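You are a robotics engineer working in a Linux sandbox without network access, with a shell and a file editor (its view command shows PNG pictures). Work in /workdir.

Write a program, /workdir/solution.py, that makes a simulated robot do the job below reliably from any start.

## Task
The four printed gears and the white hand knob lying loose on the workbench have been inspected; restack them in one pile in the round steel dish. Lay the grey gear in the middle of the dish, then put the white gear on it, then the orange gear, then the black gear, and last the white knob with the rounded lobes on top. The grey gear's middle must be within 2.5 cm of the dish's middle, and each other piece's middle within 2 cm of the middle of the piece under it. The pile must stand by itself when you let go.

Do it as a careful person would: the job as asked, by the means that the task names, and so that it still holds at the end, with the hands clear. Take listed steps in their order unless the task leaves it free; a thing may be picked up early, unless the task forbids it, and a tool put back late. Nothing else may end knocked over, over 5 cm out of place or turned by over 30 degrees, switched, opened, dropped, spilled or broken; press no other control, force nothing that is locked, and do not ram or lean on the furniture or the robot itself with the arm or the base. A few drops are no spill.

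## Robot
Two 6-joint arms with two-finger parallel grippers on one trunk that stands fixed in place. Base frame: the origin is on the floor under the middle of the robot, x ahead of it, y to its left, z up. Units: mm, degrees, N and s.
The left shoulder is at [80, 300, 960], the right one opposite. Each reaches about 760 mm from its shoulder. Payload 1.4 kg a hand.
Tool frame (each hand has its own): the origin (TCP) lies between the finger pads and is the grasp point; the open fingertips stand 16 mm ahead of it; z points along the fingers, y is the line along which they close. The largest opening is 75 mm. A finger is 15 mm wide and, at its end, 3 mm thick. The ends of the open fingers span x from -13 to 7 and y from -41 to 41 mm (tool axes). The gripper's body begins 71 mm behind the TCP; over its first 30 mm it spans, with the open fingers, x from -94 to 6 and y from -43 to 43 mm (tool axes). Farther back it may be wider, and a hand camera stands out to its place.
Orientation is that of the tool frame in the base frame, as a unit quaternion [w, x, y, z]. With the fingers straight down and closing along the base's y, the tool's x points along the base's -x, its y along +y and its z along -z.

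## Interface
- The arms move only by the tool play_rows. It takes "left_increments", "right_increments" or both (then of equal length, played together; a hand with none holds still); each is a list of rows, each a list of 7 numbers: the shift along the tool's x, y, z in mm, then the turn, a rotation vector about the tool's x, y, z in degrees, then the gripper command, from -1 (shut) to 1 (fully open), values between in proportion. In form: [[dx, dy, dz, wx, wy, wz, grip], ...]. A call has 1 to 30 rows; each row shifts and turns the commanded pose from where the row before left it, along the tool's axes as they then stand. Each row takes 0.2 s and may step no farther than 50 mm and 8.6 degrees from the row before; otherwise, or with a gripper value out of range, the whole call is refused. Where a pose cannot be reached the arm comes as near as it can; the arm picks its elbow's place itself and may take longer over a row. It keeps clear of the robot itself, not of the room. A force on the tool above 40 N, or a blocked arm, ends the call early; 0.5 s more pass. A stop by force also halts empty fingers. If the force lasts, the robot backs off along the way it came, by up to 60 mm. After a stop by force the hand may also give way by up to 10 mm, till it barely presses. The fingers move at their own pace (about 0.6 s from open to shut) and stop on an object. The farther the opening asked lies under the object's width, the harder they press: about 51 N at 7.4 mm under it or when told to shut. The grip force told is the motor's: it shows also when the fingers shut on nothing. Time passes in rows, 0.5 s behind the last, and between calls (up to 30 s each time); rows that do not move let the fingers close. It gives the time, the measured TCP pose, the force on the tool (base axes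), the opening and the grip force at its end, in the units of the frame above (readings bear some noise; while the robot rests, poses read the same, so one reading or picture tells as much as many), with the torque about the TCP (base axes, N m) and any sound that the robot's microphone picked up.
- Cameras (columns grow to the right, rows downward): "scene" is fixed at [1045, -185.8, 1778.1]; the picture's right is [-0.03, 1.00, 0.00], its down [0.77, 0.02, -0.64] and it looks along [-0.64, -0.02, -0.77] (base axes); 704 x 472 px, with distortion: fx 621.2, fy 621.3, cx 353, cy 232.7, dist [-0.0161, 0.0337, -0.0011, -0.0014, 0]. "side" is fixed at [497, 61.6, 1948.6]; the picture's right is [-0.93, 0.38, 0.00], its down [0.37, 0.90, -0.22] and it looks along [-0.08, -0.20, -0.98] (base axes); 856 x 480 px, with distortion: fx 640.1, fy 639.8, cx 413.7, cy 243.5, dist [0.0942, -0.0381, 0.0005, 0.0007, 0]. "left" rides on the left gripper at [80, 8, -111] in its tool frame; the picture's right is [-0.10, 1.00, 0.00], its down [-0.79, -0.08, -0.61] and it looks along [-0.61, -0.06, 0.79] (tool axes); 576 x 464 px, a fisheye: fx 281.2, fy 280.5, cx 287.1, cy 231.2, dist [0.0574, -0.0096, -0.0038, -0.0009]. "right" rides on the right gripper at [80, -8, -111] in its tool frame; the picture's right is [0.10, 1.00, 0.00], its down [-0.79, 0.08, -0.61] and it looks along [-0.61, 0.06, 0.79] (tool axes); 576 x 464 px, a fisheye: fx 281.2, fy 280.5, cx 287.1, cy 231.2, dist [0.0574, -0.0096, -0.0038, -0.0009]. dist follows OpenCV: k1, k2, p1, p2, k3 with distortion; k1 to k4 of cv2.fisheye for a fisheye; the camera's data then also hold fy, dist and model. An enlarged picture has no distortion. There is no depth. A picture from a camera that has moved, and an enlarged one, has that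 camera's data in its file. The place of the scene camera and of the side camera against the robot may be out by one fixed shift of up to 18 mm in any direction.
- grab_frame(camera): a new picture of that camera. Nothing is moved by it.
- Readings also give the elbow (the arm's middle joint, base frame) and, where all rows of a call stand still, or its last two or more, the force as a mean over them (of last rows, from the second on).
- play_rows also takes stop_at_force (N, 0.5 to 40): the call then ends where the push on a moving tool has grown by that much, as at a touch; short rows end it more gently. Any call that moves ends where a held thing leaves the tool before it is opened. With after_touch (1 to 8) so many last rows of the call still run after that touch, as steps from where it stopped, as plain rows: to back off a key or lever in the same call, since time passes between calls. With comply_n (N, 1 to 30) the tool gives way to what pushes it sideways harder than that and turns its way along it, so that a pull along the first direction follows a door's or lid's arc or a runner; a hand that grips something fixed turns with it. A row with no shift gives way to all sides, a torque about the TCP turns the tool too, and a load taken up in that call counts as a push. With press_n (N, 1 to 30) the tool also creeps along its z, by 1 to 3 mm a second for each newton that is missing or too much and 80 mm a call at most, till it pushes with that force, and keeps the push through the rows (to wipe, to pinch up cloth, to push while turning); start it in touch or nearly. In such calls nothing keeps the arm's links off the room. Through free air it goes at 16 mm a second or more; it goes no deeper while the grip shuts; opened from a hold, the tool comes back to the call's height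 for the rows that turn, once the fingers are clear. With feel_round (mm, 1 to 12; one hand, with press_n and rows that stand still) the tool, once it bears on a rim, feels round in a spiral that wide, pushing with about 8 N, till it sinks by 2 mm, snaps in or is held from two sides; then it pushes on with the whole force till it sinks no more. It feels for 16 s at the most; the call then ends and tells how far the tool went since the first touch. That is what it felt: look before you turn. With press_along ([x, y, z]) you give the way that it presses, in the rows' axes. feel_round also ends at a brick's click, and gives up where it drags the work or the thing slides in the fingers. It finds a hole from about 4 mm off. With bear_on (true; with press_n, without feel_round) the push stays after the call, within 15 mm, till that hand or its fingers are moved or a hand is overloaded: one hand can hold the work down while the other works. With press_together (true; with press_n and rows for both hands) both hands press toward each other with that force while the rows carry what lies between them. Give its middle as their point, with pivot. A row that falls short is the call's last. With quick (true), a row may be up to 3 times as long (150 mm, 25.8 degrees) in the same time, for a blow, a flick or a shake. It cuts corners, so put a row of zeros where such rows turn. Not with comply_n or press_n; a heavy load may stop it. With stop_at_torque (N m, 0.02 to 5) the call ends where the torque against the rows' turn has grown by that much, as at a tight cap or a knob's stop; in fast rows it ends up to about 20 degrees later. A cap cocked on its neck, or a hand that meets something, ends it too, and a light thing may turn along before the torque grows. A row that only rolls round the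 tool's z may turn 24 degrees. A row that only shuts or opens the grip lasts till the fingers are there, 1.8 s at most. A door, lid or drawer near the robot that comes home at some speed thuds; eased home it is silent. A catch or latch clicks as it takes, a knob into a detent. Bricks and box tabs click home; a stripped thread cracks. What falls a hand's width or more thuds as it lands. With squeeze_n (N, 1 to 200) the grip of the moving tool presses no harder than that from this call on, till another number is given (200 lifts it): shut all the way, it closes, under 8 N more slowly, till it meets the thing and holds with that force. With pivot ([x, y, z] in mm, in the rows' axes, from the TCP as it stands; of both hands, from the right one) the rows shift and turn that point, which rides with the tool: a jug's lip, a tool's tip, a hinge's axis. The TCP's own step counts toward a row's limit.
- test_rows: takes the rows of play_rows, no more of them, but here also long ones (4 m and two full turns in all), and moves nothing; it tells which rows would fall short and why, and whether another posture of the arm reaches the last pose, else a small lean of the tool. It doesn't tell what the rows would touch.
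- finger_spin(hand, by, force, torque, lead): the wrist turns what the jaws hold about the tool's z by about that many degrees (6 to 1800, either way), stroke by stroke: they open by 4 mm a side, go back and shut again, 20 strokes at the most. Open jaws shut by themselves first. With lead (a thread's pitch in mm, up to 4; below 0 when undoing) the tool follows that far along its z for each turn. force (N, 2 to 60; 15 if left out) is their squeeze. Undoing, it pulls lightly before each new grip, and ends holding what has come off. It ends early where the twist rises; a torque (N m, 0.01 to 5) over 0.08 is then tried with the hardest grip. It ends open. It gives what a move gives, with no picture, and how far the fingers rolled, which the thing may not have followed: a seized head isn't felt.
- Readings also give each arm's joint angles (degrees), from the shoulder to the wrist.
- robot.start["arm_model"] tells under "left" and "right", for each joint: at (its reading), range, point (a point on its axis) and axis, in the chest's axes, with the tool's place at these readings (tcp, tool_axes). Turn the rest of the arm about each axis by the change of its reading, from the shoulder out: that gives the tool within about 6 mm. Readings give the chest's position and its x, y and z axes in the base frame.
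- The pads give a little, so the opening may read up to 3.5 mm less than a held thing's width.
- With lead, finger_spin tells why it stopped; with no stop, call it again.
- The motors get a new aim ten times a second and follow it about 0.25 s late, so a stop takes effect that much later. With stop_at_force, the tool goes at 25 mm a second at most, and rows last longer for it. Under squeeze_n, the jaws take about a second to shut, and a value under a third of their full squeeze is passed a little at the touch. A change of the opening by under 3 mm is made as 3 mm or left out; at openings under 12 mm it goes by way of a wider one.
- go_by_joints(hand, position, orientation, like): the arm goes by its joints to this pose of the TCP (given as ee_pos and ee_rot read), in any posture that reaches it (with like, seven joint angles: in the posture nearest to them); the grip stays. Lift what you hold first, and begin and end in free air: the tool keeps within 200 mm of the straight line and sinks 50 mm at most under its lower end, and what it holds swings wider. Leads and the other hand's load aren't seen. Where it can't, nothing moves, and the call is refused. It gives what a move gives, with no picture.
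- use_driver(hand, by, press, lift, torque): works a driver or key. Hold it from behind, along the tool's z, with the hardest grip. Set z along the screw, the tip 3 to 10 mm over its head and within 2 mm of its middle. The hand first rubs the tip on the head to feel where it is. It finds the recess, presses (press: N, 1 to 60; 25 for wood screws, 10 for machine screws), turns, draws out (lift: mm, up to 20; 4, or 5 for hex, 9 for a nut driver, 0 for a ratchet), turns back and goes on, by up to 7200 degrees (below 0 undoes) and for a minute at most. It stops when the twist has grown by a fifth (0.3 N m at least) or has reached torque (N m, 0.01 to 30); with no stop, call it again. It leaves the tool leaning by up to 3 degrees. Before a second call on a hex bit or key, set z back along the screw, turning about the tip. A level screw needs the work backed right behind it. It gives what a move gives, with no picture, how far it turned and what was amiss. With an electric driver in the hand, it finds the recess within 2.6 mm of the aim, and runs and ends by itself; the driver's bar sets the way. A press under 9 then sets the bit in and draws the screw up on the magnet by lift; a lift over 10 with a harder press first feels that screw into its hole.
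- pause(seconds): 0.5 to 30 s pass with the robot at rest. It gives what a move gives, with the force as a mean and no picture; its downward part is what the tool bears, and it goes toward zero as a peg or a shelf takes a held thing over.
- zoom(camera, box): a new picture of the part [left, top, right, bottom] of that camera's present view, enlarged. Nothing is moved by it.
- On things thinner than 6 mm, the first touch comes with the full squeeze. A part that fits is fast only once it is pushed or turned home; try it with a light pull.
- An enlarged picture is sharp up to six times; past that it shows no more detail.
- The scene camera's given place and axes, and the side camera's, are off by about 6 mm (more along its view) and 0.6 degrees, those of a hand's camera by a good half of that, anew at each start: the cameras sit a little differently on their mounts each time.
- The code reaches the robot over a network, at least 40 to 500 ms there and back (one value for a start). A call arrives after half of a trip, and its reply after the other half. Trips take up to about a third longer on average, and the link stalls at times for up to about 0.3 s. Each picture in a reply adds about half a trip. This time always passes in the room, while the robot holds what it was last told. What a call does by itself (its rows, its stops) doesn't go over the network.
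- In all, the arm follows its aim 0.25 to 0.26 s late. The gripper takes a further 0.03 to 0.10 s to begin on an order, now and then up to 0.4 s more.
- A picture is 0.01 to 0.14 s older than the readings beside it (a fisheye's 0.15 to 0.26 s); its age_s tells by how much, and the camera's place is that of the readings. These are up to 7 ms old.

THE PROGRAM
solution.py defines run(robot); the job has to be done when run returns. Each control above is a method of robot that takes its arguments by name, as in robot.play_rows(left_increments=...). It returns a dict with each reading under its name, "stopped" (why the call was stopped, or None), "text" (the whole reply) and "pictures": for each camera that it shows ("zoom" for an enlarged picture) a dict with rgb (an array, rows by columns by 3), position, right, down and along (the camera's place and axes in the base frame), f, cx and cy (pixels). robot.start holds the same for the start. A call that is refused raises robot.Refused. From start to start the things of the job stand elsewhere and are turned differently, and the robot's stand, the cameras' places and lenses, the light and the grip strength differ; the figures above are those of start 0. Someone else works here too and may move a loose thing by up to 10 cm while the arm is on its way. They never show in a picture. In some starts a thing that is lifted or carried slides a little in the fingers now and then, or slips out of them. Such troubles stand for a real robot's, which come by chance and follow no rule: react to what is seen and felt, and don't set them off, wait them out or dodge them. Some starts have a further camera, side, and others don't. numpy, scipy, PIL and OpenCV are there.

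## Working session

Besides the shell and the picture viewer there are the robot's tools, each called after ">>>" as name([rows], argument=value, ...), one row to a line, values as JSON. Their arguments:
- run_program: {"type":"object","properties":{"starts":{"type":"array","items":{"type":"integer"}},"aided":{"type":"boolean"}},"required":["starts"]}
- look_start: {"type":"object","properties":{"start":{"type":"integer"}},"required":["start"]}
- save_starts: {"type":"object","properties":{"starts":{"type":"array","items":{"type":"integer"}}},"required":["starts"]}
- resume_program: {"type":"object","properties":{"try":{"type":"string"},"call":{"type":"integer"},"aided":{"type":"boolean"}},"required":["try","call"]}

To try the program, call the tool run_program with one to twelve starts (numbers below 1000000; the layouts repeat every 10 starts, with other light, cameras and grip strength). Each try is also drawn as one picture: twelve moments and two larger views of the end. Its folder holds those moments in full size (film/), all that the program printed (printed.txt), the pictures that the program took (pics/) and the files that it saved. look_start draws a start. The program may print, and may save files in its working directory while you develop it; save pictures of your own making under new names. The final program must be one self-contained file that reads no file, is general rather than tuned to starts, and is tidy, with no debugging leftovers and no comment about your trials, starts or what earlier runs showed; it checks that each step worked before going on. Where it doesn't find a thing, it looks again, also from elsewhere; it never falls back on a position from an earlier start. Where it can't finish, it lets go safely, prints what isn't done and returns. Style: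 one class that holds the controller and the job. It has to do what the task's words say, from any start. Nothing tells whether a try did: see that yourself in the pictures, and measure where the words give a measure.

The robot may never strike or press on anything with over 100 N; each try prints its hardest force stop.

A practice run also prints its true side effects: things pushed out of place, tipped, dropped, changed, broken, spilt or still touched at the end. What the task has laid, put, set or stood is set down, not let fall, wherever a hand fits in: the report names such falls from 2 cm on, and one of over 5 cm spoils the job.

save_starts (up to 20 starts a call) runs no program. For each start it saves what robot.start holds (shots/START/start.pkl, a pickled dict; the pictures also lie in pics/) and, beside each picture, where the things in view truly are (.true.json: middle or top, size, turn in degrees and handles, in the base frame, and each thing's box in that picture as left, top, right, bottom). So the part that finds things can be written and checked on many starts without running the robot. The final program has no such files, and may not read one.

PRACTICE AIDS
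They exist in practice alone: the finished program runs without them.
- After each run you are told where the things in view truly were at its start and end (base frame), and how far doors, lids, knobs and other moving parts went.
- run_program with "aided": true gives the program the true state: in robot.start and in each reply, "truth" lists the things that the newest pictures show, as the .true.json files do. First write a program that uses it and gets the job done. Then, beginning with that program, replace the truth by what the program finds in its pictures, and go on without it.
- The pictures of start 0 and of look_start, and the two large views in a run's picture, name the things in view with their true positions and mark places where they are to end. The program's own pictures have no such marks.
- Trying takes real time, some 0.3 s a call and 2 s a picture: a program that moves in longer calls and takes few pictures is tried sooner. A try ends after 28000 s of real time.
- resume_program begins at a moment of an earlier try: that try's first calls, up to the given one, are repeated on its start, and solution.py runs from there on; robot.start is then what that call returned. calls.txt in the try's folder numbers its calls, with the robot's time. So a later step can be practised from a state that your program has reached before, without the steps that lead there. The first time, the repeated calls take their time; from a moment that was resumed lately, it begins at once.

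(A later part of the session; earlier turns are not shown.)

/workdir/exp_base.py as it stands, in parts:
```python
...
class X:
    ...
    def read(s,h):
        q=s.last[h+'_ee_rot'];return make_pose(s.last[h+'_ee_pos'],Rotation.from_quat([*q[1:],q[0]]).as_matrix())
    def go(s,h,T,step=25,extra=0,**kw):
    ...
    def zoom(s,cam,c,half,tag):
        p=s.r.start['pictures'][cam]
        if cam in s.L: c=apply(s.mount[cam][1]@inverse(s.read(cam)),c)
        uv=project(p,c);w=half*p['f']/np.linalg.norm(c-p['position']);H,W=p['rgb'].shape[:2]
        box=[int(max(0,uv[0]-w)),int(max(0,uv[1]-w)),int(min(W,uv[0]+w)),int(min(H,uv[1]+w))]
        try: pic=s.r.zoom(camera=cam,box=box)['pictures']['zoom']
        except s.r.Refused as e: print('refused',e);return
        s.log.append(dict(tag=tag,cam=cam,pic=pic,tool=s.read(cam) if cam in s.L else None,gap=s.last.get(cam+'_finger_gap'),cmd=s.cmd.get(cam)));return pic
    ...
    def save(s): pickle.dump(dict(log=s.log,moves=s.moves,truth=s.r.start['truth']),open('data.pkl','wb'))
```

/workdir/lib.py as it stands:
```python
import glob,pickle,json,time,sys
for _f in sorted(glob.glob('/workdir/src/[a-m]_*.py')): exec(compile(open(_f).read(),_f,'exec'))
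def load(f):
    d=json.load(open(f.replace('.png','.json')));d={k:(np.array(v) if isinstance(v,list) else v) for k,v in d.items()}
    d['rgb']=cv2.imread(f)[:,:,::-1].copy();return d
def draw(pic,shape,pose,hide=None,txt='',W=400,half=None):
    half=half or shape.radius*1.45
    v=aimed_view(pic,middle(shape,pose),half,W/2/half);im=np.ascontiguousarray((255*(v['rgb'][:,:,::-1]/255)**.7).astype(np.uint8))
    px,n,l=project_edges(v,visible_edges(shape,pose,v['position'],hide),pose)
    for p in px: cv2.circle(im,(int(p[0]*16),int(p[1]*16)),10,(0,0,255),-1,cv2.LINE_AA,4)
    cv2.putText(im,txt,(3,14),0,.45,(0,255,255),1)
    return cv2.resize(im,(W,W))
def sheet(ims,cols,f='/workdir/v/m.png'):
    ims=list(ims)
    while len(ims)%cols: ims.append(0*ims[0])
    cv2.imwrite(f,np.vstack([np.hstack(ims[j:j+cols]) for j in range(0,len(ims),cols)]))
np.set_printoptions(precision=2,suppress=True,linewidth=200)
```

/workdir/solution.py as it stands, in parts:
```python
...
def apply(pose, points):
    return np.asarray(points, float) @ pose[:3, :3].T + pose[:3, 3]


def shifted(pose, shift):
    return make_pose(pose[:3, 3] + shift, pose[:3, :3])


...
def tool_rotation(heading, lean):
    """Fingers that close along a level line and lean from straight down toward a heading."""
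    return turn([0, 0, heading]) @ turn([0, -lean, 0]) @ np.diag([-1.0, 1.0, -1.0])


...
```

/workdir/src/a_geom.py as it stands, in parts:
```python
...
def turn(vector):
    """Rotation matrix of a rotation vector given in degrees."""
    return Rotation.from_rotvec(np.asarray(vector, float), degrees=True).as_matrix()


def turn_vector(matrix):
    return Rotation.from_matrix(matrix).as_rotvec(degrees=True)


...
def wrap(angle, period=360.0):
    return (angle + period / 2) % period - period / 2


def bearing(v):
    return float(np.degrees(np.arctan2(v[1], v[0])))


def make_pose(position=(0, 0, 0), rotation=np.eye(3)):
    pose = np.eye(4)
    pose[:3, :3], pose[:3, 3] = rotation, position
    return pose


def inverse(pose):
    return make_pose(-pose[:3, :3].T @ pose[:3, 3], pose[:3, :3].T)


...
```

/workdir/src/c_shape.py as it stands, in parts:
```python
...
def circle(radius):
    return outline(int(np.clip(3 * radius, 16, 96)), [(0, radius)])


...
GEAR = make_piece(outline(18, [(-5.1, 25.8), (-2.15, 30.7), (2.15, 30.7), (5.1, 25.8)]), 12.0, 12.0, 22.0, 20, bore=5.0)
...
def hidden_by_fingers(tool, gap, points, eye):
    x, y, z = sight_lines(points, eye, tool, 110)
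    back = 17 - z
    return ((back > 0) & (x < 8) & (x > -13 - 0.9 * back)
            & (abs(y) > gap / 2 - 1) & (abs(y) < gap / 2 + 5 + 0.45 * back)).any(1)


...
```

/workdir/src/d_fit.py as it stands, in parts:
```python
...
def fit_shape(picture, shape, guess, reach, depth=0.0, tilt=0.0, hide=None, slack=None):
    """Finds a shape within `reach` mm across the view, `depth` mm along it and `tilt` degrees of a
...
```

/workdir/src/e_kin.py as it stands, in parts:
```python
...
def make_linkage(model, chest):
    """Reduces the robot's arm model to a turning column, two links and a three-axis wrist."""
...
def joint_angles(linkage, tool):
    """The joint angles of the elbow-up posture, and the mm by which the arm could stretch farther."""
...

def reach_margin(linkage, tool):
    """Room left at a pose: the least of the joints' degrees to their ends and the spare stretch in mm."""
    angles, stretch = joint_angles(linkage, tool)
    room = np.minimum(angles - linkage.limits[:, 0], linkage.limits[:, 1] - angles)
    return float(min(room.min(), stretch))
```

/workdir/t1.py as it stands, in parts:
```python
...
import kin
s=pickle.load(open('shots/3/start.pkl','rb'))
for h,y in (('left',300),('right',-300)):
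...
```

```bash
cd /workdir
cat > t2.py <<'E'
from lib import *
for st in (8,13):
    s=pickle.load(open(f'shots/{st}/start.pkl','rb'));D=pickle.load(open(f'runs/003_start{st}/data.pkl','rb'))
    L={h:make_linkage(s['arm_model'][h],make_pose(s['chest position'])) for h in('left','right')}
    prev=None
    for h,C,R,F in (D['moves'][16:43] if st==8 else D['moves'][4:27]):
        c,r=joint_angles(L[h],C)[0],joint_angles(L[h],R)[0]
        if prev is not None: print(h[0],'dq',r-prev[1],'lag',c-r,F)
        prev=c,r
E
python3 t2.py
```

```text
r dq [ 0.4   2.4  -3.36  1.54  0.06 -0.2 ] lag [ 0.08  1.11 -1.24  0.6  -0.23 -0.28] [-9.5, 0.0, -3.4]
r dq [-0.06  0.03 -0.13  0.1  -0.02 -0.06] lag [-0.01  0.33  0.17 -0.08 -0.35 -0.26] [3.8, -1.1, 2.7]
r dq [-0.16 -0.19  2.19 -0.82 -0.45 -0.1 ] lag [ 0.05 -0.22 -0.7   0.1  -0.02 -0.15] [11.7, -0.8, 3.7]
r dq [ 23.84 -16.14  22.54  -2.2    0.19  -0.33] lag [ 0.16 -0.87 -0.04  0.47  0.14  0.45] [9.2, 2.9, 3.8]
r dq [ 0.15 -1.25  0.36  0.43  0.17  0.59] lag [ 0.17 -0.45 -0.51  0.53  0.11  0.31] [6.3, 1.8, 2.4]
r dq [ 0.03  0.15 -0.32  0.16 -0.01 -0.1 ] lag [ 0.15 -0.22 -0.58  0.4   0.09  0.27] [-5.4, -2.6, -4.5]
r dq [ 0.02 -0.1   0.13 -0.15  0.02  0.01] lag [ 0.12  0.11 -0.8   0.42  0.04  0.22] [-1.6, -1.1, -1.6]
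r dq [-12.01  18.94 -19.13 -29.4    0.02  -0.51] lag [-0.13 -0.    1.08 -1.35 -0.06  0.46] [0.3, -0.9, -0.3]
r dq [-0.13  0.01  0.57 -1.47 -0.01  0.59] lag [-0.12  0.03  1.53 -1.19 -0.11  0.33] [7.9, 1.4, 3.5]
r dq [-0.08 -0.07  2.9  -1.35 -0.11  0.01] lag [-0.03  0.12 -0.91  0.3  -0.04  0.2 ] [6.4, 0.6, 2.4]
r dq [ 0.23  0.15 -4.28  2.28  0.05 -0.08] lag [-0.18  0.1   0.85 -0.45 -0.03  0.14] [2.6, 1.1, 1.8]
r dq [-0.14 -0.    0.06 -0.05 -0.06  0.01] lag [-0.04  0.11  0.8  -0.4   0.03  0.13] [-2.3, -0.8, -0.3]
r dq [-0.05  0.11  0.79 -0.39 -0.05 -0.01] lag [ 0.01 -0.    0.01 -0.01  0.08  0.14] [-2.4, -0.4, -1.1]
r dq [ 0.04  0.01 -0.02  0.02  0.13 -0.02] lag [-0.03 -0.01  0.03 -0.03 -0.05  0.16] [0.7, -1.0, 0.9]
r dq [25.5   0.43 -6.05 15.26 -0.01 -0.37] lag [0.06 0.54 0.04 0.26 0.   0.33] [-7.0, -5.5, -3.8]
r dq [-0.06  1.12 -1.1   1.17 -0.12  0.35] lag [ 0.17 -0.02  1.13 -0.63  0.12  0.31] [-9.1, -6.6, -5.2]
r dq [ 0.09 -0.03  1.55 -1.11  0.18  0.06] lag [ 0.2  -0.55  0.66 -0.4   0.07  0.23] [-3.9, -3.1, -2.1]
r dq [ 0.01 -0.07 -0.15  0.19 -0.03 -0.13] lag [ 0.21 -1.03  0.37 -0.38  0.05  0.28] [0.4, -1.9, -1.6]
r dq [-39.83  -0.88   1.69  -7.04   0.16   0.02] lag [-0.29  0.5   0.15 -0.17 -0.18  0.02] [-6.4, 0.3, -1.8]
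r dq [-0.29  0.01  0.95 -0.95 -0.26 -0.07] lag [-0.29  1.02 -0.71  0.64 -0.1   0.12] [-4.6, 1.0, 0.4]
r dq [-0.04  1.01 -1.6   1.46  0.06  0.04] lag [-0.26  0.52  0.05 -0.03 -0.08  0.18] [-7.4, 2.1, -3.1]
r dq [-0.1  -0.26  1.16 -1.05 -0.07 -0.07] lag [-0.13  0.25 -0.29  0.32  0.    0.31] [5.0, 0.3, 1.3]
r dq [35.65  0.89 -1.01 -5.64  0.34  0.51] lag [-0.33  0.37  0.53 -0.4  -0.26 -0.38] [1.8, 0.4, 1.2]
r dq [-0.22 -0.09  1.43 -0.95 -0.16 -0.24] lag [-0.43  0.88 -0.46  0.2  -0.34 -0.52] [2.6, 1.6, 1.7]
r dq [-0.19  1.26 -2.41  1.89 -0.39 -0.33] lag [-0.35  0.1   1.03 -1.11 -0.05 -0.32] [-11.7, -5.6, -4.1]
r dq [ 0.03 -0.06  2.08 -1.87  0.2  -0.05] lag [-0.31 -0.61  0.41 -0.55  0.03 -0.07] [10.1, 5.6, 2.7]
l dq [ 0.2   0.3  -0.01 -0.05  0.12 -0.06] lag [ 0.16  0.99 -0.58  0.19 -0.14 -0.59] [-3.3, 1.1, -0.3]
l dq [-0.02  0.78 -0.71  0.42 -0.11 -0.7 ] lag [ 0.17  0.56 -0.15 -0.1  -0.16 -0.16] [-7.8, 2.8, -4.2]
l dq [ 0.01  0.16 -0.42  0.39  0.04  0.25] lag [ 0.17 -0.04  0.73 -0.8  -0.23  0.02] [-7.2, 2.2, -3.4]
l dq [-17.23 -10.73  12.86   7.73  -0.24   0.42] lag [ 0.01 -1.27  1.2  -0.23  0.18 -0.24] [6.1, -0.1, 1.8]
l dq [-0.05 -1.38  1.32  0.06  0.07 -0.29] lag [ 0.06 -1.13  1.02 -0.48  0.28 -0.2 ] [10.7, 0.2, 4.9]
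l dq [ 0.06 -0.19  0.39 -0.32  0.13  0.04] lag [ 0.05 -0.83  0.51 -0.45  0.27 -0.19] [3.0, -0.4, 0.7]
l dq [-0.06 -0.03  0.07 -0.04 -0.01 -0.05] lag [ 0.09 -0.5  -0.07 -0.39  0.26 -0.14] [-6.5, -0.2, -3.6]
l dq [  1.2   22.92 -26.21 -26.92   0.34   0.18] lag [ 0.13  1.08 -1.16  0.1  -0.35 -0.12] [-2.8, 0.4, -0.5]
l dq [ 0.18  1.14 -1.07 -0.06 -0.11 -0.15] lag [ 0.07  1.09 -1.37  0.33 -0.59 -0.1 ] [-11.5, 0.5, -3.8]
l dq [-0.07  0.81 -1.93  0.87 -0.67 -0.04] lag [ 0.1   0.23  0.48 -0.37 -0.15 -0.03] [-8.9, -0.6, -2.6]
l dq [ 0.07  0.07  2.55 -1.02  0.31  0.06] lag [ 0.05 -0.67 -0.27 -0.03 -0.03 -0.02] [7.2, -0.4, 1.4]
l dq [ 0.01 -0.01  0.05 -0.03  0.01  0.01] lag [ 0.04 -0.66 -0.32  0.   -0.04 -0.03] [6.0, 0.5, 1.3]
l dq [ 0.01 -0.28  0.55 -0.27  0.16  0.07] lag [ 0.03 -0.38 -0.87  0.27 -0.19 -0.1 ] [-2.6, 0.3, -1.9]
l dq [ 0.   -0.28 -0.9   0.67 -0.15 -0.06] lag [ 0.03 -0.1   0.04 -0.4  -0.04 -0.04] [-3.8, 0.6, -2.7]
l dq [-23.64 -11.94  15.88   5.64   0.33   0.17] lag [-0.13 -0.41  0.17 -0.14 -0.21 -0.18] [-5.1, -1.5, -2.3]
l dq [-0.16  0.03 -0.1   0.21 -0.14  0.  ] lag [-0.11 -0.84  0.44 -0.49 -0.29 -0.36] [-5.3, -2.4, -3.8]
l dq [-0.03 -0.08  0.03 -0.21 -0.12 -0.21] lag [-0.05 -1.18  0.67 -0.62 -0.24 -0.34] [-4.4, -3.0, -2.8]
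l dq [ 0.07 -0.73  0.62 -0.65  0.13  0.08] lag [-0.06 -0.8   0.27 -0.1  -0.32 -0.39] [10.9, 3.9, 3.9]
l dq [ 45.06  11.21 -15.48  -5.75  -0.1    0.34] lag [ 0.16  0.78 -0.63  0.38  0.02 -0.4 ] [-12.6, 4.6, -4.7]
l dq [ 0.15  0.96 -1.44  0.81  0.11 -0.36] lag [ 0.17  0.63  0.11 -0.03 -0.07 -0.43] [-5.1, 1.8, -1.4]
l dq [ 0.01  0.19 -0.12  0.05 -0.1  -0.19] lag [ 0.17  0.28  1.01 -0.49 -0.06 -0.28] [-0.4, -0.8, 2.0]
l dq [ 0.09 -0.12  2.6  -1.2   0.17 -0.01] lag [ 0.08  0.05 -0.71  0.25 -0.22 -0.11] [3.6, -0.5, 0.3]
```

```bash
cd /workdir; cat > t3.py <<'E'
from lib import *
o=[];res=[]
for st in (0,1,2,3,4,5,6,7,8,9,11,13):
    D=pickle.load(open(f'runs/003_start{st}/data.pkl','rb'));tr=dict(zip(['grey','dish','white','orange','black','knob'],D['truth']))
    for e in D['log']:
        k=e['tag']
        if e['cam']=='scene' or k not in('grey','white','orange','black') or (st,k) in((0,'grey'),(9,'orange')):continue
        g=make_pose([*tr[k]['centre'][:2],920]);hide=lambda p,eye:hidden_by_fingers(e['tool'],e['gap'],p,eye)
        P,sc=fit_shape(e['pic'],GEAR,g,30,depth=20,tilt=4,hide=hide)
        yaw=wrap(tr[k]['yaw']+4.5-bearing(P[:3,0]),20)
        G=make_pose(g[:3,3],turn([0,0,bearing(P[:3,0])+yaw]));Tt=G@inverse(P)@e['tool'];H=turn([0,0,-bearing(e['tool'][:3,2])])
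        if st in(0,1,2,3,4,8,13):print(st,e['cam'][0],k,'tcp err',H@(Tt[:3,3]-e['tool'][:3,3]),'rot',H@turn_vector(Tt[:3,:3]@e['tool'][:3,:3].T),round(sc,2))
        res.append((sc,draw(e['pic'],GEAR,P,hide,f'{st} {k} {sc:.2f}',320)))
res.sort(key=lambda r:r[0]);print([round(r[0],2) for r in res]);sheet([r[1] for r in res[:15]],5)
E
python3 t3.py
```

```text
0 l orange tcp err [ 2.1  -0.09  0.22] rot [ 1.61 -1.54 -1.9 ] 0.55
0 r white tcp err [ 0.04  0.67 -5.38] rot [-1.66  1.42  0.8 ] 0.57
0 r orange tcp err [ 0.6  -1.44 -7.75] rot [-2.4   1.56  0.6 ] 0.53
0 r black tcp err [-0.17  2.35 -6.83] rot [-1.74  1.5   0.08] 0.6
1 l grey tcp err [-3.24  3.68 -3.86] rot [-4.59  1.    3.35] 0.58
1 l white tcp err [-2.85  1.89 -3.44] rot [-5.12  1.09  2.56] 0.38
1 l orange tcp err [-1.1   2.32 -2.01] rot [-3.42  0.75  4.2 ] 0.45
1 r grey tcp err [-1.91 -4.44 -6.04] rot [-2.71  3.06 -0.59] 0.57
1 r white tcp err [ -3.41  -4.06 -11.03] rot [-2.95  3.54 -1.26] 0.62
1 r black tcp err [-3.31  4.21 -8.46] rot [-2.57  3.04 -0.94] 0.68
2 l orange tcp err [-8.73  4.79  2.09] rot [ 0.99  0.51 -0.11] 0.56
2 r grey tcp err [  3.24  -0.58 -10.69] rot [ 0.01  2.61 -3.68] 0.55
2 r white tcp err [  3.82  -0.59 -12.08] rot [ 0.36  2.97 -3.14] 0.58
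2 r orange tcp err [  1.71  -6.89 -11.79] rot [-0.18  2.77 -4.03] 0.6
2 r black tcp err [ 6.75  2.61 -9.48] rot [ 1.08  2.76 -3.32] 0.61
3 l grey tcp err [-0.06  3.93 -0.5 ] rot [-1.97  1.27  0.51] 0.6
3 l white tcp err [ 0.11  3.41 -3.26] rot [-2.49  1.54 -0.05] 0.61
3 l orange tcp err [ 1.19 -2.66 -2.01] rot [-2.42  1.47  0.52] 0.6
3 l black tcp err [-2.51  4.18 -5.79] rot [-2.45  1.84 -1.03] 0.66
3 r black tcp err [ 7.19  3.23 -0.6 ] rot [ 2.07 -1.38 -3.22] 0.68
4 l orange tcp err [ 8.63 -7.58  2.28] rot [ 2.94 -2.28 -2.02] 0.54
4 r grey tcp err [ 1.39 -1.14  0.24] rot [ 0.69  0.1  -4.18] 0.51
4 r white tcp err [1.6  0.71 0.38] rot [ 1.31  0.35 -3.43] 0.57
4 r orange tcp err [ 1.12 -2.27 -0.62] rot [ 0.9   0.36 -4.12] 0.54
4 r black tcp err [-0.45  0.98  0.36] rot [ 2.1   0.33 -3.24] 0.57
8 l orange tcp err [ 1.89  3.22 -3.28] rot [ 2.49  0.82 -2.3 ] 0.55
8 r grey tcp err [-5.59 -0.6  -0.08] rot [-1.09 -0.29  1.28] 0.56
8 r white tcp err [-6.28 -0.36 -2.81] rot [-2.4  -0.04  1.09] 0.6
8 r orange tcp err [-5.72 -2.04 -3.53] rot [-2.35  0.04  1.32] 0.58
8 r black tcp err [-6.58 -0.17 -1.93] rot [-1.86 -0.18  1.43] 0.63
13 l grey tcp err [-2.83  1.39 -3.25] rot [-1.68  1.36  0.74] 0.62
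13 l white tcp err [-2.69 -0.07 -7.08] rot [-2.29  1.66  0.26] 0.62
13 l orange tcp err [-2.1  -3.66 -6.  ] rot [-2.39  1.55  0.64] 0.59
13 l black tcp err [-3.6   3.73 -6.63] rot [-2.26  1.67 -0.45] 0.68
13 r black tcp err [-0.54  6.76  0.19] rot [ 1.64 -1.35 -2.93] 0.67
[0.38, 0.45, 0.51, 0.53, 0.54, 0.54, 0.54, 0.54, 0.54, 0.54, 0.54, 0.54, 0.55, 0.55, 0.55, 0.56, 0.56, 0.56, 0.57, 0.57, 0.57, 0.57, 0.57, 0.57, 0.57, 0.58, 0.58, 0.58, 0.58, 0.58, 0.58, 0.59, 0.59, 0.59, 0.6, 0.6, 0.6, 0.6, 0.6, 0.6, 0.6, 0.61, 0.61, 0.62, 0.62, 0.62, 0.63, 0.63, 0.64, 0.64, 0.65, 0.66, 0.66, 0.67, 0.68, 0.68, 0.68]
```

View /workdir/v/m.png

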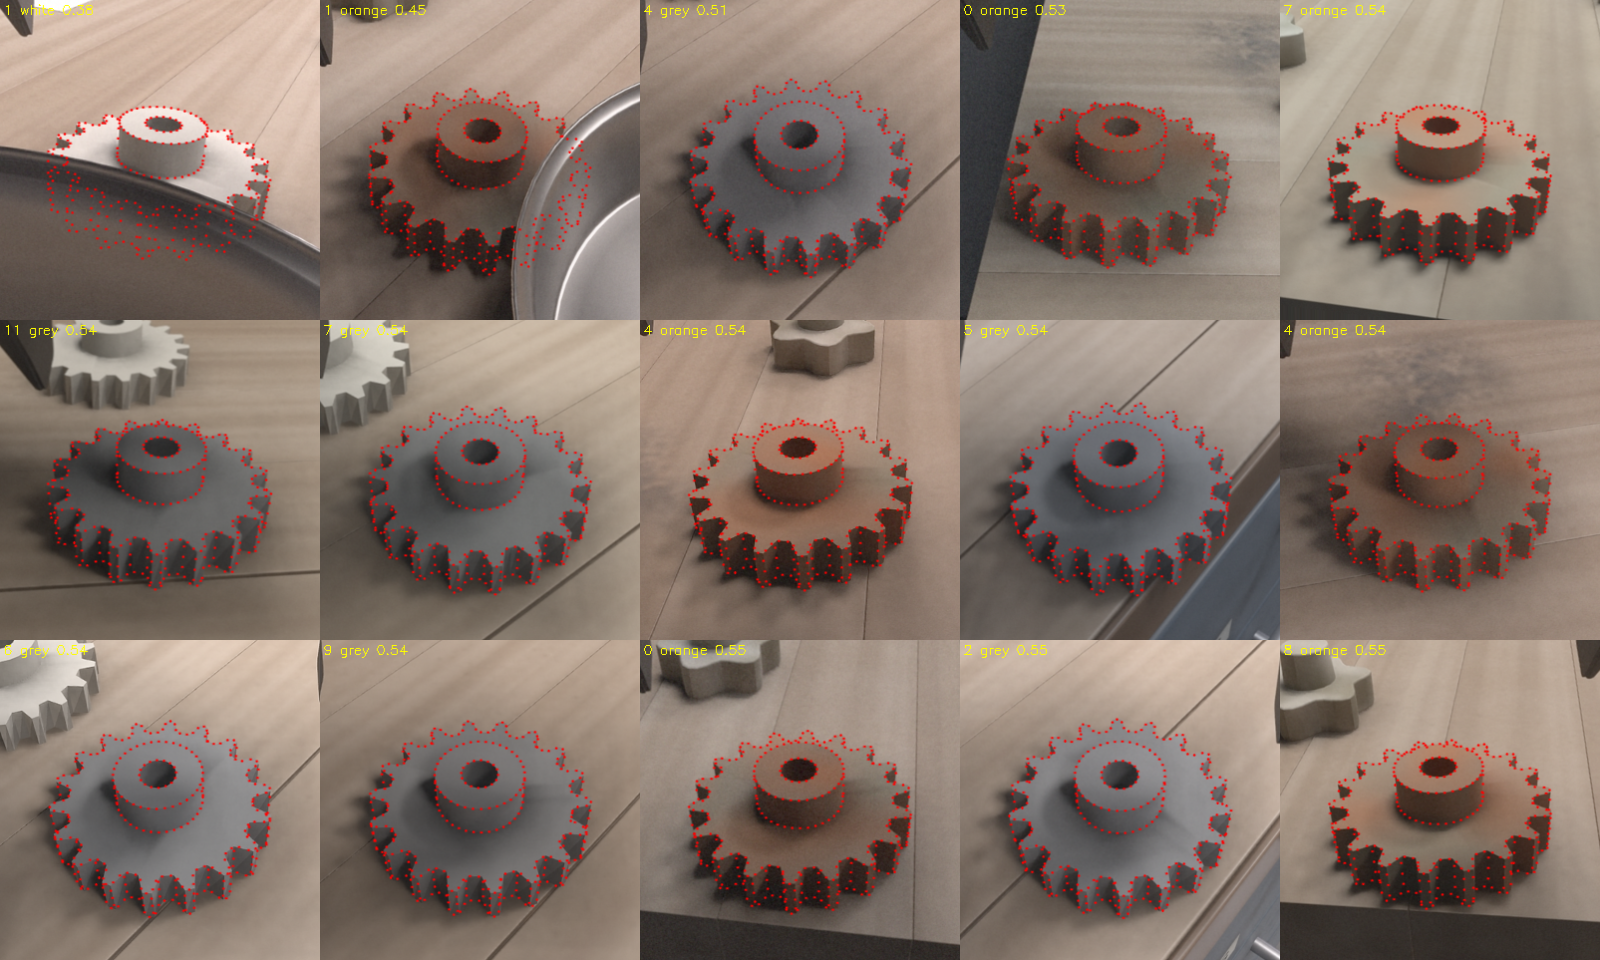

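```bash
cd /workdir; cat > exp2.py <<'E'
def run(robot):
    s=X(robot);h='right';out=open('log.txt','w');L=s.L[h]
    np.set_printoptions(precision=2,suppress=True,linewidth=200)
    T=s.cmd[h].copy();T[2,3]=1015;s.go(h,T)
    def show(t):
        R=s.read(h);print(t,s.last['clock'],'z',round(s.cmd[h][2,3],1),'e',R[:3,3]-s.cmd[h][:3,3],'lag',(joint_angles(L,s.cmd[h])[0]-joint_angles(L,R)[0])[:4],s.last[h+'_ft_force'],file=out)
    T=make_pose([620,-300,1040],tool_rotation(0,40));s.go(h,T);show('go')
    for i in range(8): s.last=robot.pause(seconds=0.5 if i<4 else 2);show('pause')
    for i in range(10): s.go(h,shifted(s.cmd[h],[0,0,-2]),step=2);show('d2')
    for i in range(4): s.last=robot.pause(seconds=1);show('pause')
    for i in range(6): s.go(h,shifted(s.cmd[h],[0,0,2]),step=.5);show('u2slow')
    for i in range(4): s.go(h,shifted(s.cmd[h],[-2,0,0]),step=2);show('x2')
    for i in range(4): s.last=robot.pause(seconds=1);show('pause')
    s.go(h,make_pose([600,-300,1010],tool_rotation(0,35)))
    for c in ('scene','side'):
        s.zoom(c,apply(s.read(h),[30,0,-70]),130,'grip');s.zoom(c,apply(s.read(h),[0,0,0]),55,'grip')
    s.go(h,make_pose([500,-200,1000],tool_rotation(100,0)))
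    for c in ('scene','side'):
        s.zoom(c,apply(s.read(h),[30,0,-70]),130,'grip');s.zoom(c,apply(s.read(h),[0,0,0]),55,'grip')
    s.save();out.close()
E
cat src/[a-e]_*.py exp_base.py exp2.py > solution.py
```

```text
(no output)
```

>>> run_program(starts=[9,15], aided=true)

```text
start 9: the program ran to its end; ended at 66 s after 48 calls; force stops 0; side effects: none; picture: runs/004_start9/film.png
truly, at the start (base frame, mm): printed gear middle [524.0, -353.0, 931.0], turned -23.0 degrees; scrap dish middle [392.0, -142.0, 941.0], turned 45.0 degrees; printed gear middle [602.0, -252.0, 931.0], turned -71.0 degrees; printed gear middle [468.0, -33.0, 931.0], turned 137.0 degrees; printed gear middle [654.0, -425.0, 931.0], turned 111.0 degrees; printed knob middle [580.0, -16.0, 934.0], turned 10.0 degrees; pliers middle [494.0, -286.0, 712.0], turned -40.0 degrees; top bench drawer middle [595.0, -296.0, 743.0], slid to 0.0 (shut 0.0, open 380.0); middle bench drawer middle [595.0, -296.0, 603.0], slid to 0.0 (shut 0.0, open 380.0)
truly, at the end (base frame, mm): printed gear middle [524.0, -353.0, 931.0], turned -23.0 degrees; scrap dish middle [392.0, -142.0, 941.0], turned 45.0 degrees; printed gear middle [602.0, -252.0, 931.0], turned -71.0 degrees; printed gear middle [468.0, -33.0, 931.0], turned 137.0 degrees; printed gear middle [654.0, -425.0, 931.0], turned 111.0 degrees; printed knob middle [580.0, -16.0, 934.0], turned 10.0 degrees; top bench drawer middle [595.0, -296.0, 743.0], slid to 0.0 (shut 0.0, open 380.0); job card middle [813.0, -276.0, 920.0], turned -42.0 degrees; pliers middle [494.0, -286.0, 712.0], turned -40.0 degrees; ink pad middle [870.0, -106.0, 928.0], turned -45.0 degrees; rubber stamp middle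 [912.0, -205.0, 959.0], turned -45.0 degrees; middle bench drawer middle [595.0, -296.0, 603.0], slid to 0.0 (shut 0.0, open 380.0); cleaner pump middle [847.0, 55.0, 1090.0], slid to -0.0 (shut 0.0, open 13.0); bottle of parts cleaner middle [856.0, 64.0, 988.0], turned -45.0 degrees
truly, parts that move: top bench drawer slides from 0 (shut) to 380 (open) mm: 0 at the start, 0 to 0 on the way, 0 at the end; middle bench drawer slides from 0 (shut) to 380 (open) mm: 0 at the start, 0 to 0 on the way, 0 at the end; cleaner pump slides from 0 (shut) to 13 (open) mm: -0 at the start, -0 to -0 on the way, -0 at the end

start 15: the program ran to its end; ended at 56 s after 48 calls; force stops 0; side effects: none; picture: runs/004_start15/film.png
truly, at the start (base frame, mm): printed gear middle [465.0, -371.0, 931.0], turned 54.0 degrees; scrap dish middle [362.0, -208.0, 941.0], turned -48.0 degrees; printed gear middle [556.0, -214.0, 931.0], turned 75.0 degrees; printed gear middle [545.0, 67.0, 931.0], turned 126.0 degrees; printed gear middle [677.0, -390.0, 931.0], turned 92.0 degrees; printed knob middle [533.0, -41.0, 934.0], turned 25.0 degrees; top bench drawer middle [595.0, -296.0, 743.0], slid to 0.0 (shut 0.0, open 380.0); middle bench drawer middle [595.0, -296.0, 603.0], slid to 0.0 (shut 0.0, open 380.0)
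truly, at the end (base frame, mm): printed gear middle [465.0, -371.0, 931.0], turned 54.0 degrees; scrap dish middle [362.0, -208.0, 941.0], turned -48.0 degrees; printed gear middle [556.0, -214.0, 931.0], turned 75.0 degrees; printed gear middle [545.0, 67.0, 931.0], turned 126.0 degrees; printed gear middle [677.0, -390.0, 931.0], turned 92.0 degrees; printed knob middle [533.0, -41.0, 934.0], turned 25.0 degrees; top bench drawer middle [595.0, -296.0, 743.0], slid to 0.0 (shut 0.0, open 380.0); job card middle [813.0, -276.0, 920.0], turned -42.0 degrees; ink pad middle [870.0, -106.0, 928.0], turned -45.0 degrees; rubber stamp middle [912.0, -205.0, 959.0], turned -45.0 degrees; middle bench drawer middle [595.0, -296.0, 603.0], slid to 0.0 (shut 0.0, open 380.0); cleaner pump middle [847.0, 55.0, 1090.0], slid to -0.0 (shut 0.0, open 13.0); bottle of parts cleaner middle [856.0, 64.0, 988.0], turned -45.0 degrees
truly, parts that move: top bench drawer slides from 0 (shut) to 380 (open) mm: 0 at the start, 0 to 0 on the way, 0 at the end; middle bench drawer slides from 0 (shut) to 380 (open) mm: 0 at the start, 0 to 0 on the way, 0 at the end; cleaner pump slides from 0 (shut) to 13 (open) mm: -0 at the start, -0 to -0 on the way, -0 at the end
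```

```bash
cd /workdir; cat runs/004_start9/log.txt; cat > t4.py <<'E'
from lib import *
o=[]
for st in (9,15):
    D=pickle.load(open(f'runs/004_start{st}/data.pkl','rb'))
    for i,e in enumerate(D['log']):
        if e['cam']=='side' and i!=6: continue
        o.append(cv2.resize((255*(e['pic']['rgb'][:,:,::-1]/255)**.5).astype(np.uint8),(560,375)))
sheet(o[:9],3)
E
python3 t4.py
```

```text
go 5.5 z 1040.0 e [-2.   0.5  4.6] lag [-0.05  0.91 -0.71  0.15] [-9.7, -0.1, -5.1]
pause 6.7 z 1040.0 e [-1.9  0.6  4.8] lag [-0.02  0.9  -0.66  0.15] [-6.5, -0.4, -3.0]
pause 8.0 z 1040.0 e [-1.9  0.7  4.8] lag [-0.03  0.9  -0.66  0.15] [-6.2, -0.3, -2.7]
pause 9.2 z 1040.0 e [-1.9  0.7  4.8] lag [-0.03  0.9  -0.66  0.15] [-6.3, 0.3, -1.9]
pause 10.5 z 1040.0 e [-1.9  0.8  4.8] lag [-0.04  0.9  -0.66  0.15] [-6.4, -0.4, -2.8]
pause 13.3 z 1040.0 e [-1.8  0.9  4.8] lag [-0.05  0.84 -0.54  0.09] [-4.7, -0.5, -2.4]
pause 16.1 z 1040.0 e [-1.7  0.9  4.8] lag [-0.05  0.77 -0.41  0.03] [-4.1, -0.1, -2.1]
pause 18.8 z 1040.0 e [-1.7  1.   4.8] lag [-0.06  0.77 -0.41  0.03] [-4.7, -1.3, -2.3]
pause 21.6 z 1040.0 e [-1.6  1.1  4.6] lag [-0.07  0.77 -0.47  0.08] [-4.6, -1.3, -1.3]
d2 22.6 z 1038.0 e [-1.2  0.7  4.8] lag [-0.07  0.33  0.42 -0.4 ] [1.9, 0.2, 1.8]
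d2 23.5 z 1036.0 e [-1.5  0.6 -4.3] lag [-0.06 -0.3  -0.09 -0.46] [5.6, 0.1, 2.4]
d2 24.5 z 1034.0 e [-0.5  0.8 -5.9] lag [-0.08 -0.48 -0.15 -0.22] [6.2, -0.8, 3.1]
d2 25.5 z 1032.0 e [ 0.1  0.6 -6.6] lag [-0.06 -1.03  0.74 -0.71] [6.7, -2.1, 2.9]
d2 26.4 z 1030.0 e [ 0.   0.6 -6.7] lag [-0.06 -1.2   1.08 -0.98] [6.9, -0.6, 2.4]
d2 27.4 z 1028.0 e [ 0.   0.5 -6.7] lag [-0.05 -1.19  1.05 -0.96] [8.3, 0.8, 2.8]
d2 28.4 z 1026.0 e [-0.1  0.4 -6.8] lag [-0.04 -1.11  0.88 -0.87] [8.0, -0.8, 2.8]
d2 29.4 z 1024.0 e [-0.3  0.8 -6.4] lag [-0.08 -1.08  0.91 -0.94] [8.6, -0.1, 3.8]
d2 30.3 z 1022.0 e [-0.2  0.9 -6.3] lag [-0.1  -0.91  0.59 -0.67] [11.9, -0.4, 3.4]
d2 31.3 z 1020.0 e [ 0.2  0.2 -5.6] lag [-0.01 -0.9   0.67 -0.61] [13.3, -0.2, 5.2]
pause 33.1 z 1020.0 e [ 0.2  0.4 -6. ] lag [-0.04 -0.85  0.48 -0.47] [6.1, -0.3, 2.7]
pause 34.8 z 1020.0 e [ 0.1  0.4 -6. ] lag [-0.04 -0.8   0.4  -0.44] [7.2, 0.3, 2.9]
pause 36.6 z 1020.0 e [ 0.1  0.4 -6. ] lag [-0.04 -0.8   0.4  -0.44] [6.2, 0.1, 2.3]
pause 38.3 z 1020.0 e [ 0.1  0.4 -6. ] lag [-0.04 -0.8   0.4  -0.44] [6.3, -0.7, 2.5]
u2slow 39.9 z 1022.0 e [ 0.1  0.6 -7.9] lag [-0.06 -0.53 -0.54  0.22] [2.0, -1.2, -0.8]
u2slow 41.5 z 1024.0 e [ 0.2  1.  -6.5] lag [-0.11 -0.55 -0.22  0.03] [-1.7, -0.4, -1.8]
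u2slow 43.1 z 1026.0 e [ 0.1  0.8 -3.2] lag [-0.04 -0.29 -0.08 -0.01] [-2.8, -0.4, -2.5]
u2slow 44.7 z 1028.0 e [-0.5  0.8 -1.6] lag [-0.08  0.27 -0.8   0.41] [-2.0, -0.5, -1.6]
u2slow 46.2 z 1030.0 e [-0.5  1.   2.3] lag [-0.11  0.33 -0.16  0.06] [-5.7, 0.4, -2.3]
u2slow 47.8 z 1032.0 e [-1.4  0.9  2.7] lag [-0.1   0.71 -0.74  0.27] [-11.4, 0.1, -6.1]
x2 48.8 z 1032.0 e [-0.7  0.2 -2.4] lag [-0.01 -0.03 -0.35 -0.  ] [8.2, -1.0, 4.1]
x2 49.7 z 1032.0 e [-0.4  0.3 -7.5] lag [-0.03 -0.8   0.15 -0.45] [10.2, 0.4, 3.3]
x2 50.7 z 1032.0 e [-0.6  0.4 -6.1] lag [-0.04 -0.71  0.27 -0.55] [6.7, 0.5, 3.3]
x2 51.7 z 1032.0 e [-0.9  0.3 -6.6] lag [-0.03 -0.71  0.19 -0.58] [8.0, 0.4, 2.2]
pause 53.4 z 1032.0 e [-0.8  0.6 -7.1] lag [-0.06 -0.67  0.01 -0.44] [7.2, -0.5, 3.2]
pause 55.2 z 1032.0 e [-0.9  0.6 -7.1] lag [-0.06 -0.63 -0.06 -0.41] [7.1, -0.7, 2.7]
pause 56.9 z 1032.0 e [-0.9  0.6 -7.1] lag [-0.06 -0.63 -0.06 -0.41] [6.2, 0.4, 2.4]
pause 58.7 z 1032.0 e [-0.9  0.6 -7. ] lag [-0.06 -0.65 -0.01 -0.44] [7.0, 0.1, 2.8]
```

View /workdir/v/m.png

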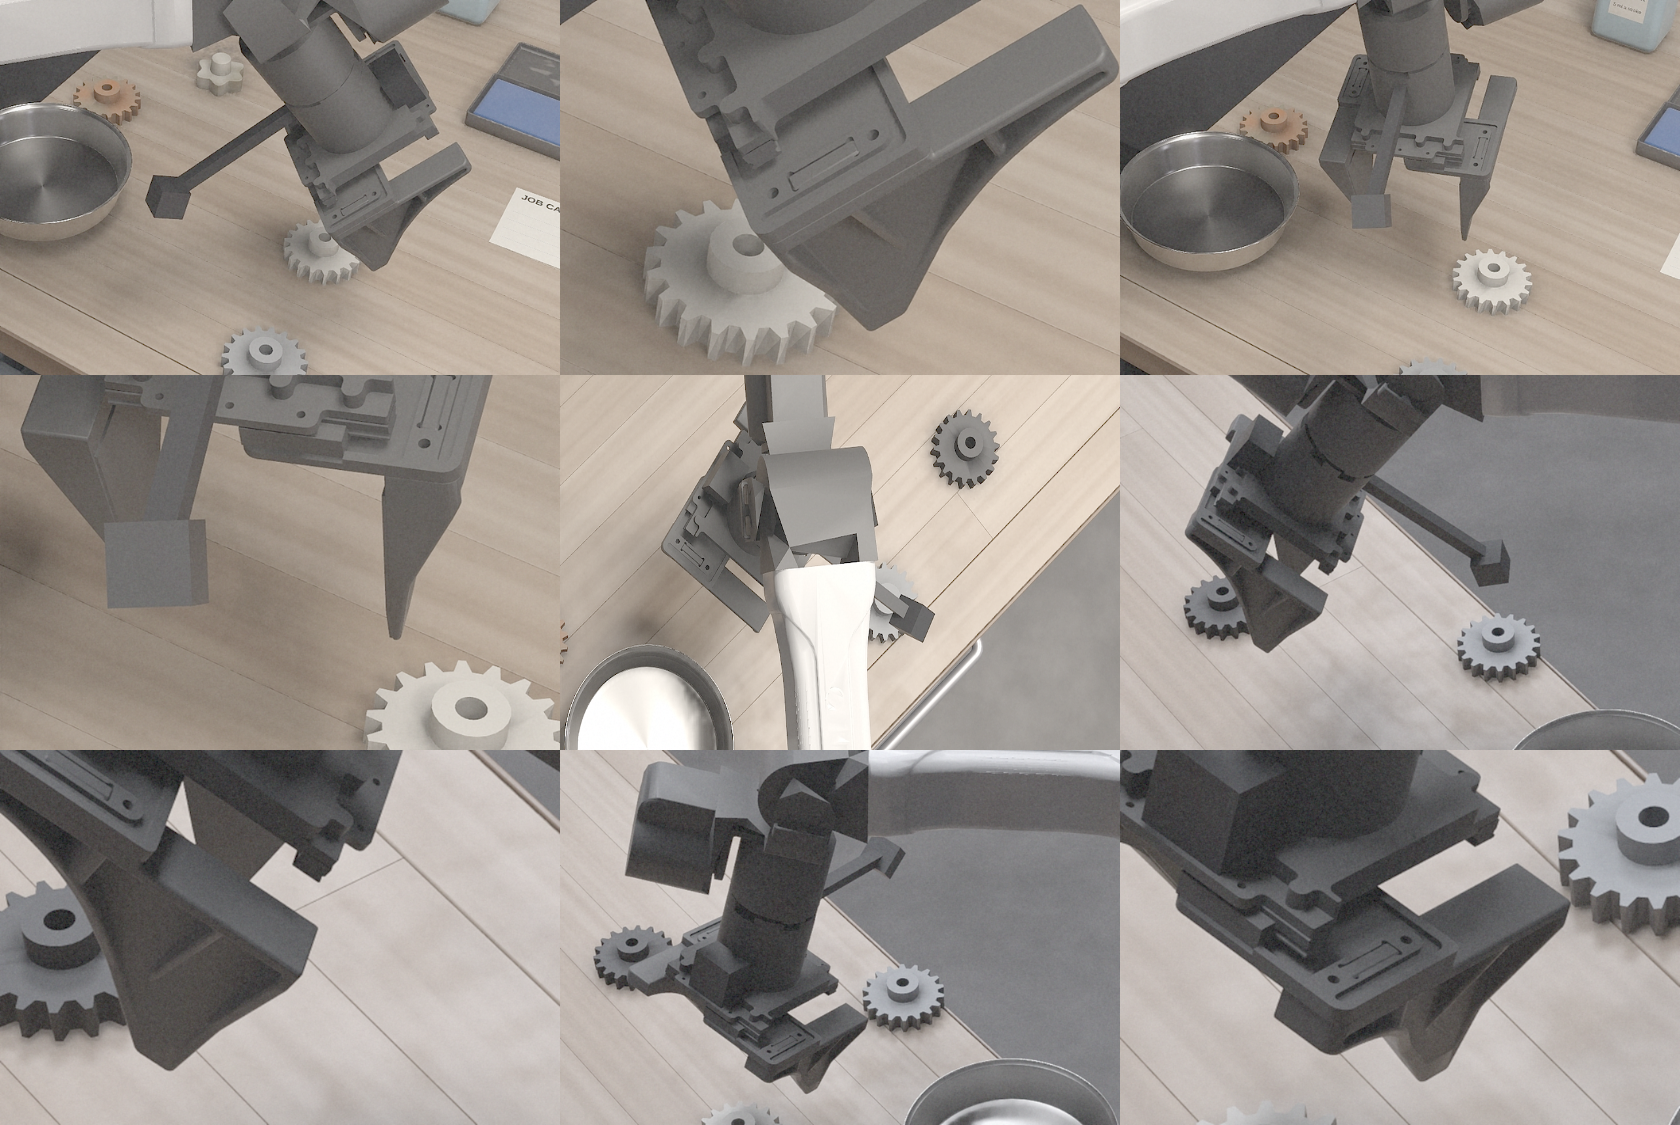

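```bash
cd /workdir; python3 - <<'E'
s=open('src/e_kin.py').read()
s=s.replace('''def reach_margin(''','''def tool_pose(linkage, angles):
    swing, shoulder, elbow, bend, sway, roll = (angles - linkage.zero) * linkage.signs
    pitches = np.radians(np.cumsum([shoulder, elbow, bend]))
    wrist = [linkage.offset + linkage.lengths @ np.sin(pitches), 0, linkage.lengths @ np.cos(pitches)]
    rotation = turn([0, 0, swing]) @ Rotation.from_euler(
        "YXZ", [shoulder + elbow + bend, sway, roll], degrees=True).as_matrix()
    return make_pose(linkage.column + turn([0, 0, swing]) @ wrist - rotation @ linkage.wrist, rotation)


def reach_margin(''')
open('src/e_kin.py','w').write(s)
from lib import *
s=pickle.load(open('shots/3/start.pkl','rb'))
for h,y in (('left',300),('right',-300)):
    L=make_linkage(s['arm_model'][h],make_pose(s['chest position']));T=make_pose([520,y+100,970],tool_rotation(40,30));print(abs(tool_pose(L,joint_angles(L,T)[0])-T).max())
E
cat > exp3.py <<'E'
def run(robot):
    s=X(robot);h='right';L=s.L[h];rec=[]
    T=s.cmd[h].copy();T[2,3]=1015;s.go(h,T)
    T=make_pose([600,-300,1020],tool_rotation(0,40)) if robot.start['truth'][0]['centre'][0]>500 else make_pose([430,-300,1030],tool_rotation(0,25))
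    s.go(h,T)
    for j,d in ((1,.2),(0,.1),(3,.2),(4,.2),(2,.3)):
        q=joint_angles(L,s.read(h))[0];s.go(h,tool_pose(L,q))
        for k in [0]+[1]*11+[-1]*15:
            q=q.copy();q[j]+=k*d;s.go(h,tool_pose(L,q))
            rec.append((j,q,joint_angles(L,s.read(h))[0],np.delete(s.last[h+'_joint angles'],2),s.read(h),s.last[h+'_ft_force']))
    pickle.dump(rec,open('rec.pkl','wb'))
E
cat src/[a-e]_*.py exp_base.py exp3.py > solution.py
```

```text
4.440892098500626e-16
1.1368683772161603e-13
```

>>> run_program(starts=[8,5], aided=true)

```text
start 8: the program ran to its end; ended at 179 s after 142 calls; force stops 0; side effects: none; picture: runs/005_start8/film.png
truly, at the start (base frame, mm): printed gear middle [553.0, -346.0, 931.0], turned 123.0 degrees; scrap dish middle [461.0, -165.0, 941.0], turned -56.0 degrees; printed gear middle [665.0, -231.0, 931.0], turned 93.0 degrees; printed gear middle [542.0, 2.0, 931.0], turned 49.0 degrees; printed gear middle [645.0, -383.0, 931.0], turned 76.0 degrees; printed knob middle [634.0, -6.0, 934.0], turned 129.0 degrees; top bench drawer middle [666.0, -296.0, 743.0], slid to 0.0 (shut 0.0, open 380.0)
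truly, at the end (base frame, mm): printed gear middle [553.0, -346.0, 931.0], turned 123.0 degrees; scrap dish middle [461.0, -165.0, 941.0], turned -56.0 degrees; printed gear middle [665.0, -231.0, 931.0], turned 93.0 degrees; printed gear middle [542.0, 2.0, 931.0], turned 49.0 degrees; printed gear middle [645.0, -383.0, 931.0], turned 76.0 degrees; printed knob middle [634.0, -6.0, 934.0], turned 129.0 degrees; top bench drawer middle [666.0, -296.0, 743.0], slid to 0.0 (shut 0.0, open 380.0); job card middle [884.0, -276.0, 920.0], turned -42.0 degrees; ink pad middle [940.0, -106.0, 928.0], turned -45.0 degrees; rubber stamp middle [983.0, -205.0, 959.0], turned -45.0 degrees; middle bench drawer middle [666.0, -296.0, 603.0], slid to 0.0 (shut 0.0, open 380.0)
truly, parts that move: top bench drawer slides from 0 (shut) to 380 (open) mm: 0 at the start, 0 to 0 on the way, 0 at the end; middle bench drawer slides from 0 (shut) to 380 (open) mm: 0 at the start, 0 to 0 on the way, 0 at the end

start 5: the program ran to its end; ended at 118 s after 142 calls; force stops 0; side effects: none; picture: runs/005_start5/film.png
truly, at the start (base frame, mm): printed gear middle [465.0, -371.0, 931.0], turned 54.0 degrees; scrap dish middle [362.0, -208.0, 941.0], turned -48.0 degrees; printed gear middle [556.0, -214.0, 931.0], turned 75.0 degrees; printed gear middle [545.0, 67.0, 931.0], turned 126.0 degrees; printed gear middle [677.0, -390.0, 931.0], turned 92.0 degrees; printed knob middle [533.0, -41.0, 934.0], turned 25.0 degrees; top bench drawer middle [595.0, -296.0, 743.0], slid to 0.0 (shut 0.0, open 380.0); middle bench drawer middle [595.0, -296.0, 603.0], slid to 0.0 (shut 0.0, open 380.0)
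truly, at the end (base frame, mm): printed gear middle [465.0, -371.0, 931.0], turned 54.0 degrees; scrap dish middle [362.0, -208.0, 941.0], turned -48.0 degrees; printed gear middle [556.0, -214.0, 931.0], turned 75.0 degrees; printed gear middle [545.0, 67.0, 931.0], turned 126.0 degrees; printed gear middle [677.0, -390.0, 931.0], turned 92.0 degrees; printed knob middle [533.0, -41.0, 934.0], turned 25.0 degrees; top bench drawer middle [595.0, -296.0, 743.0], slid to 0.0 (shut 0.0, open 380.0); job card middle [813.0, -276.0, 920.0], turned -42.0 degrees
truly, parts that move: top bench drawer slides from 0 (shut) to 380 (open) mm: 0 at the start, 0 to 0 on the way, 0 at the end; middle bench drawer slides from 0 (shut) to 380 (open) mm: 0 at the start, 0 to 0 on the way, 0 at the end
```

```bash
cd /workdir; cat > t5.py <<'E'
from lib import *
import matplotlib;matplotlib.use('Agg');import matplotlib.pyplot as P
f,ax=P.subplots(4,5,figsize=(17,11))
for r,st in enumerate((8,5)):
    R=pickle.load(open(f'runs/005_start{st}/rec.pkl','rb'))
    for j in range(5):
        x=[e for e in R if e[0]==j];a=ax[2*r,j]
        a.plot([e[1][j] for e in x],'k');a.plot([e[2][j] for e in x],'b.-');a.plot([e[3][j] for e in x],'r.-');a.set_title(f'{st} J{j+1}');a.grid()
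        a=ax[2*r+1,j];a.plot([e[4][:3,3]-x[0][4][:3,3] for e in x],'.-');a.grid()
P.tight_layout();P.savefig('v/m.png',dpi=85)
E
python3 t5.py
```

```text
Traceback (most recent call last):
  File "/workdir/t5.py", line 2, in <module>
    import matplotlib;matplotlib.use('Agg');import matplotlib.pyplot as P
    ^^^^^^^^^^^^^^^^^
ModuleNotFoundError: No module named 'matplotlib'
```

```bash
cd /workdir; cat >> lib.py <<'E'
def plot(series,title,W=300,H=220):
    im=np.full((H,W,3),255,np.uint8);a=np.concatenate([np.ravel(s) for s in series]);lo,hi=a.min(),a.max()+1e-9
    for s,c in zip(series,[(0,0,0),(255,0,0),(0,0,255),(0,160,0)]):
        p=np.c_[np.linspace(5,W-5,len(s)),H-8-(np.array(s)-lo)/(hi-lo)*(H-30)].astype(np.int32);cv2.polylines(im,[p],False,c,1,cv2.LINE_AA)
        for q in p: cv2.circle(im,tuple(map(int,q)),2,c,-1)
    cv2.putText(im,f'{title} [{lo:.1f},{hi:.1f}]',(3,14),0,.45,(0,0,0),1);return im
E
cat > t5.py <<'E'
from lib import *
o=[]
for r,st in enumerate((8,5)):
    R=pickle.load(open(f'runs/005_start{st}/rec.pkl','rb'));a=[];b=[]
    for j in range(5):
        x=[e for e in R if e[0]==j]
        a.append(plot([[e[k][j] for e in x] for k in (1,2,3)],f'{st} J{j+1}'));b.append(plot(np.array([e[4][:3,3]-x[0][4][:3,3] for e in x]).T,'xyz'))
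    o+=a+b
sheet(o,5)
E
python3 t5.py
```

```text
(no output)
```

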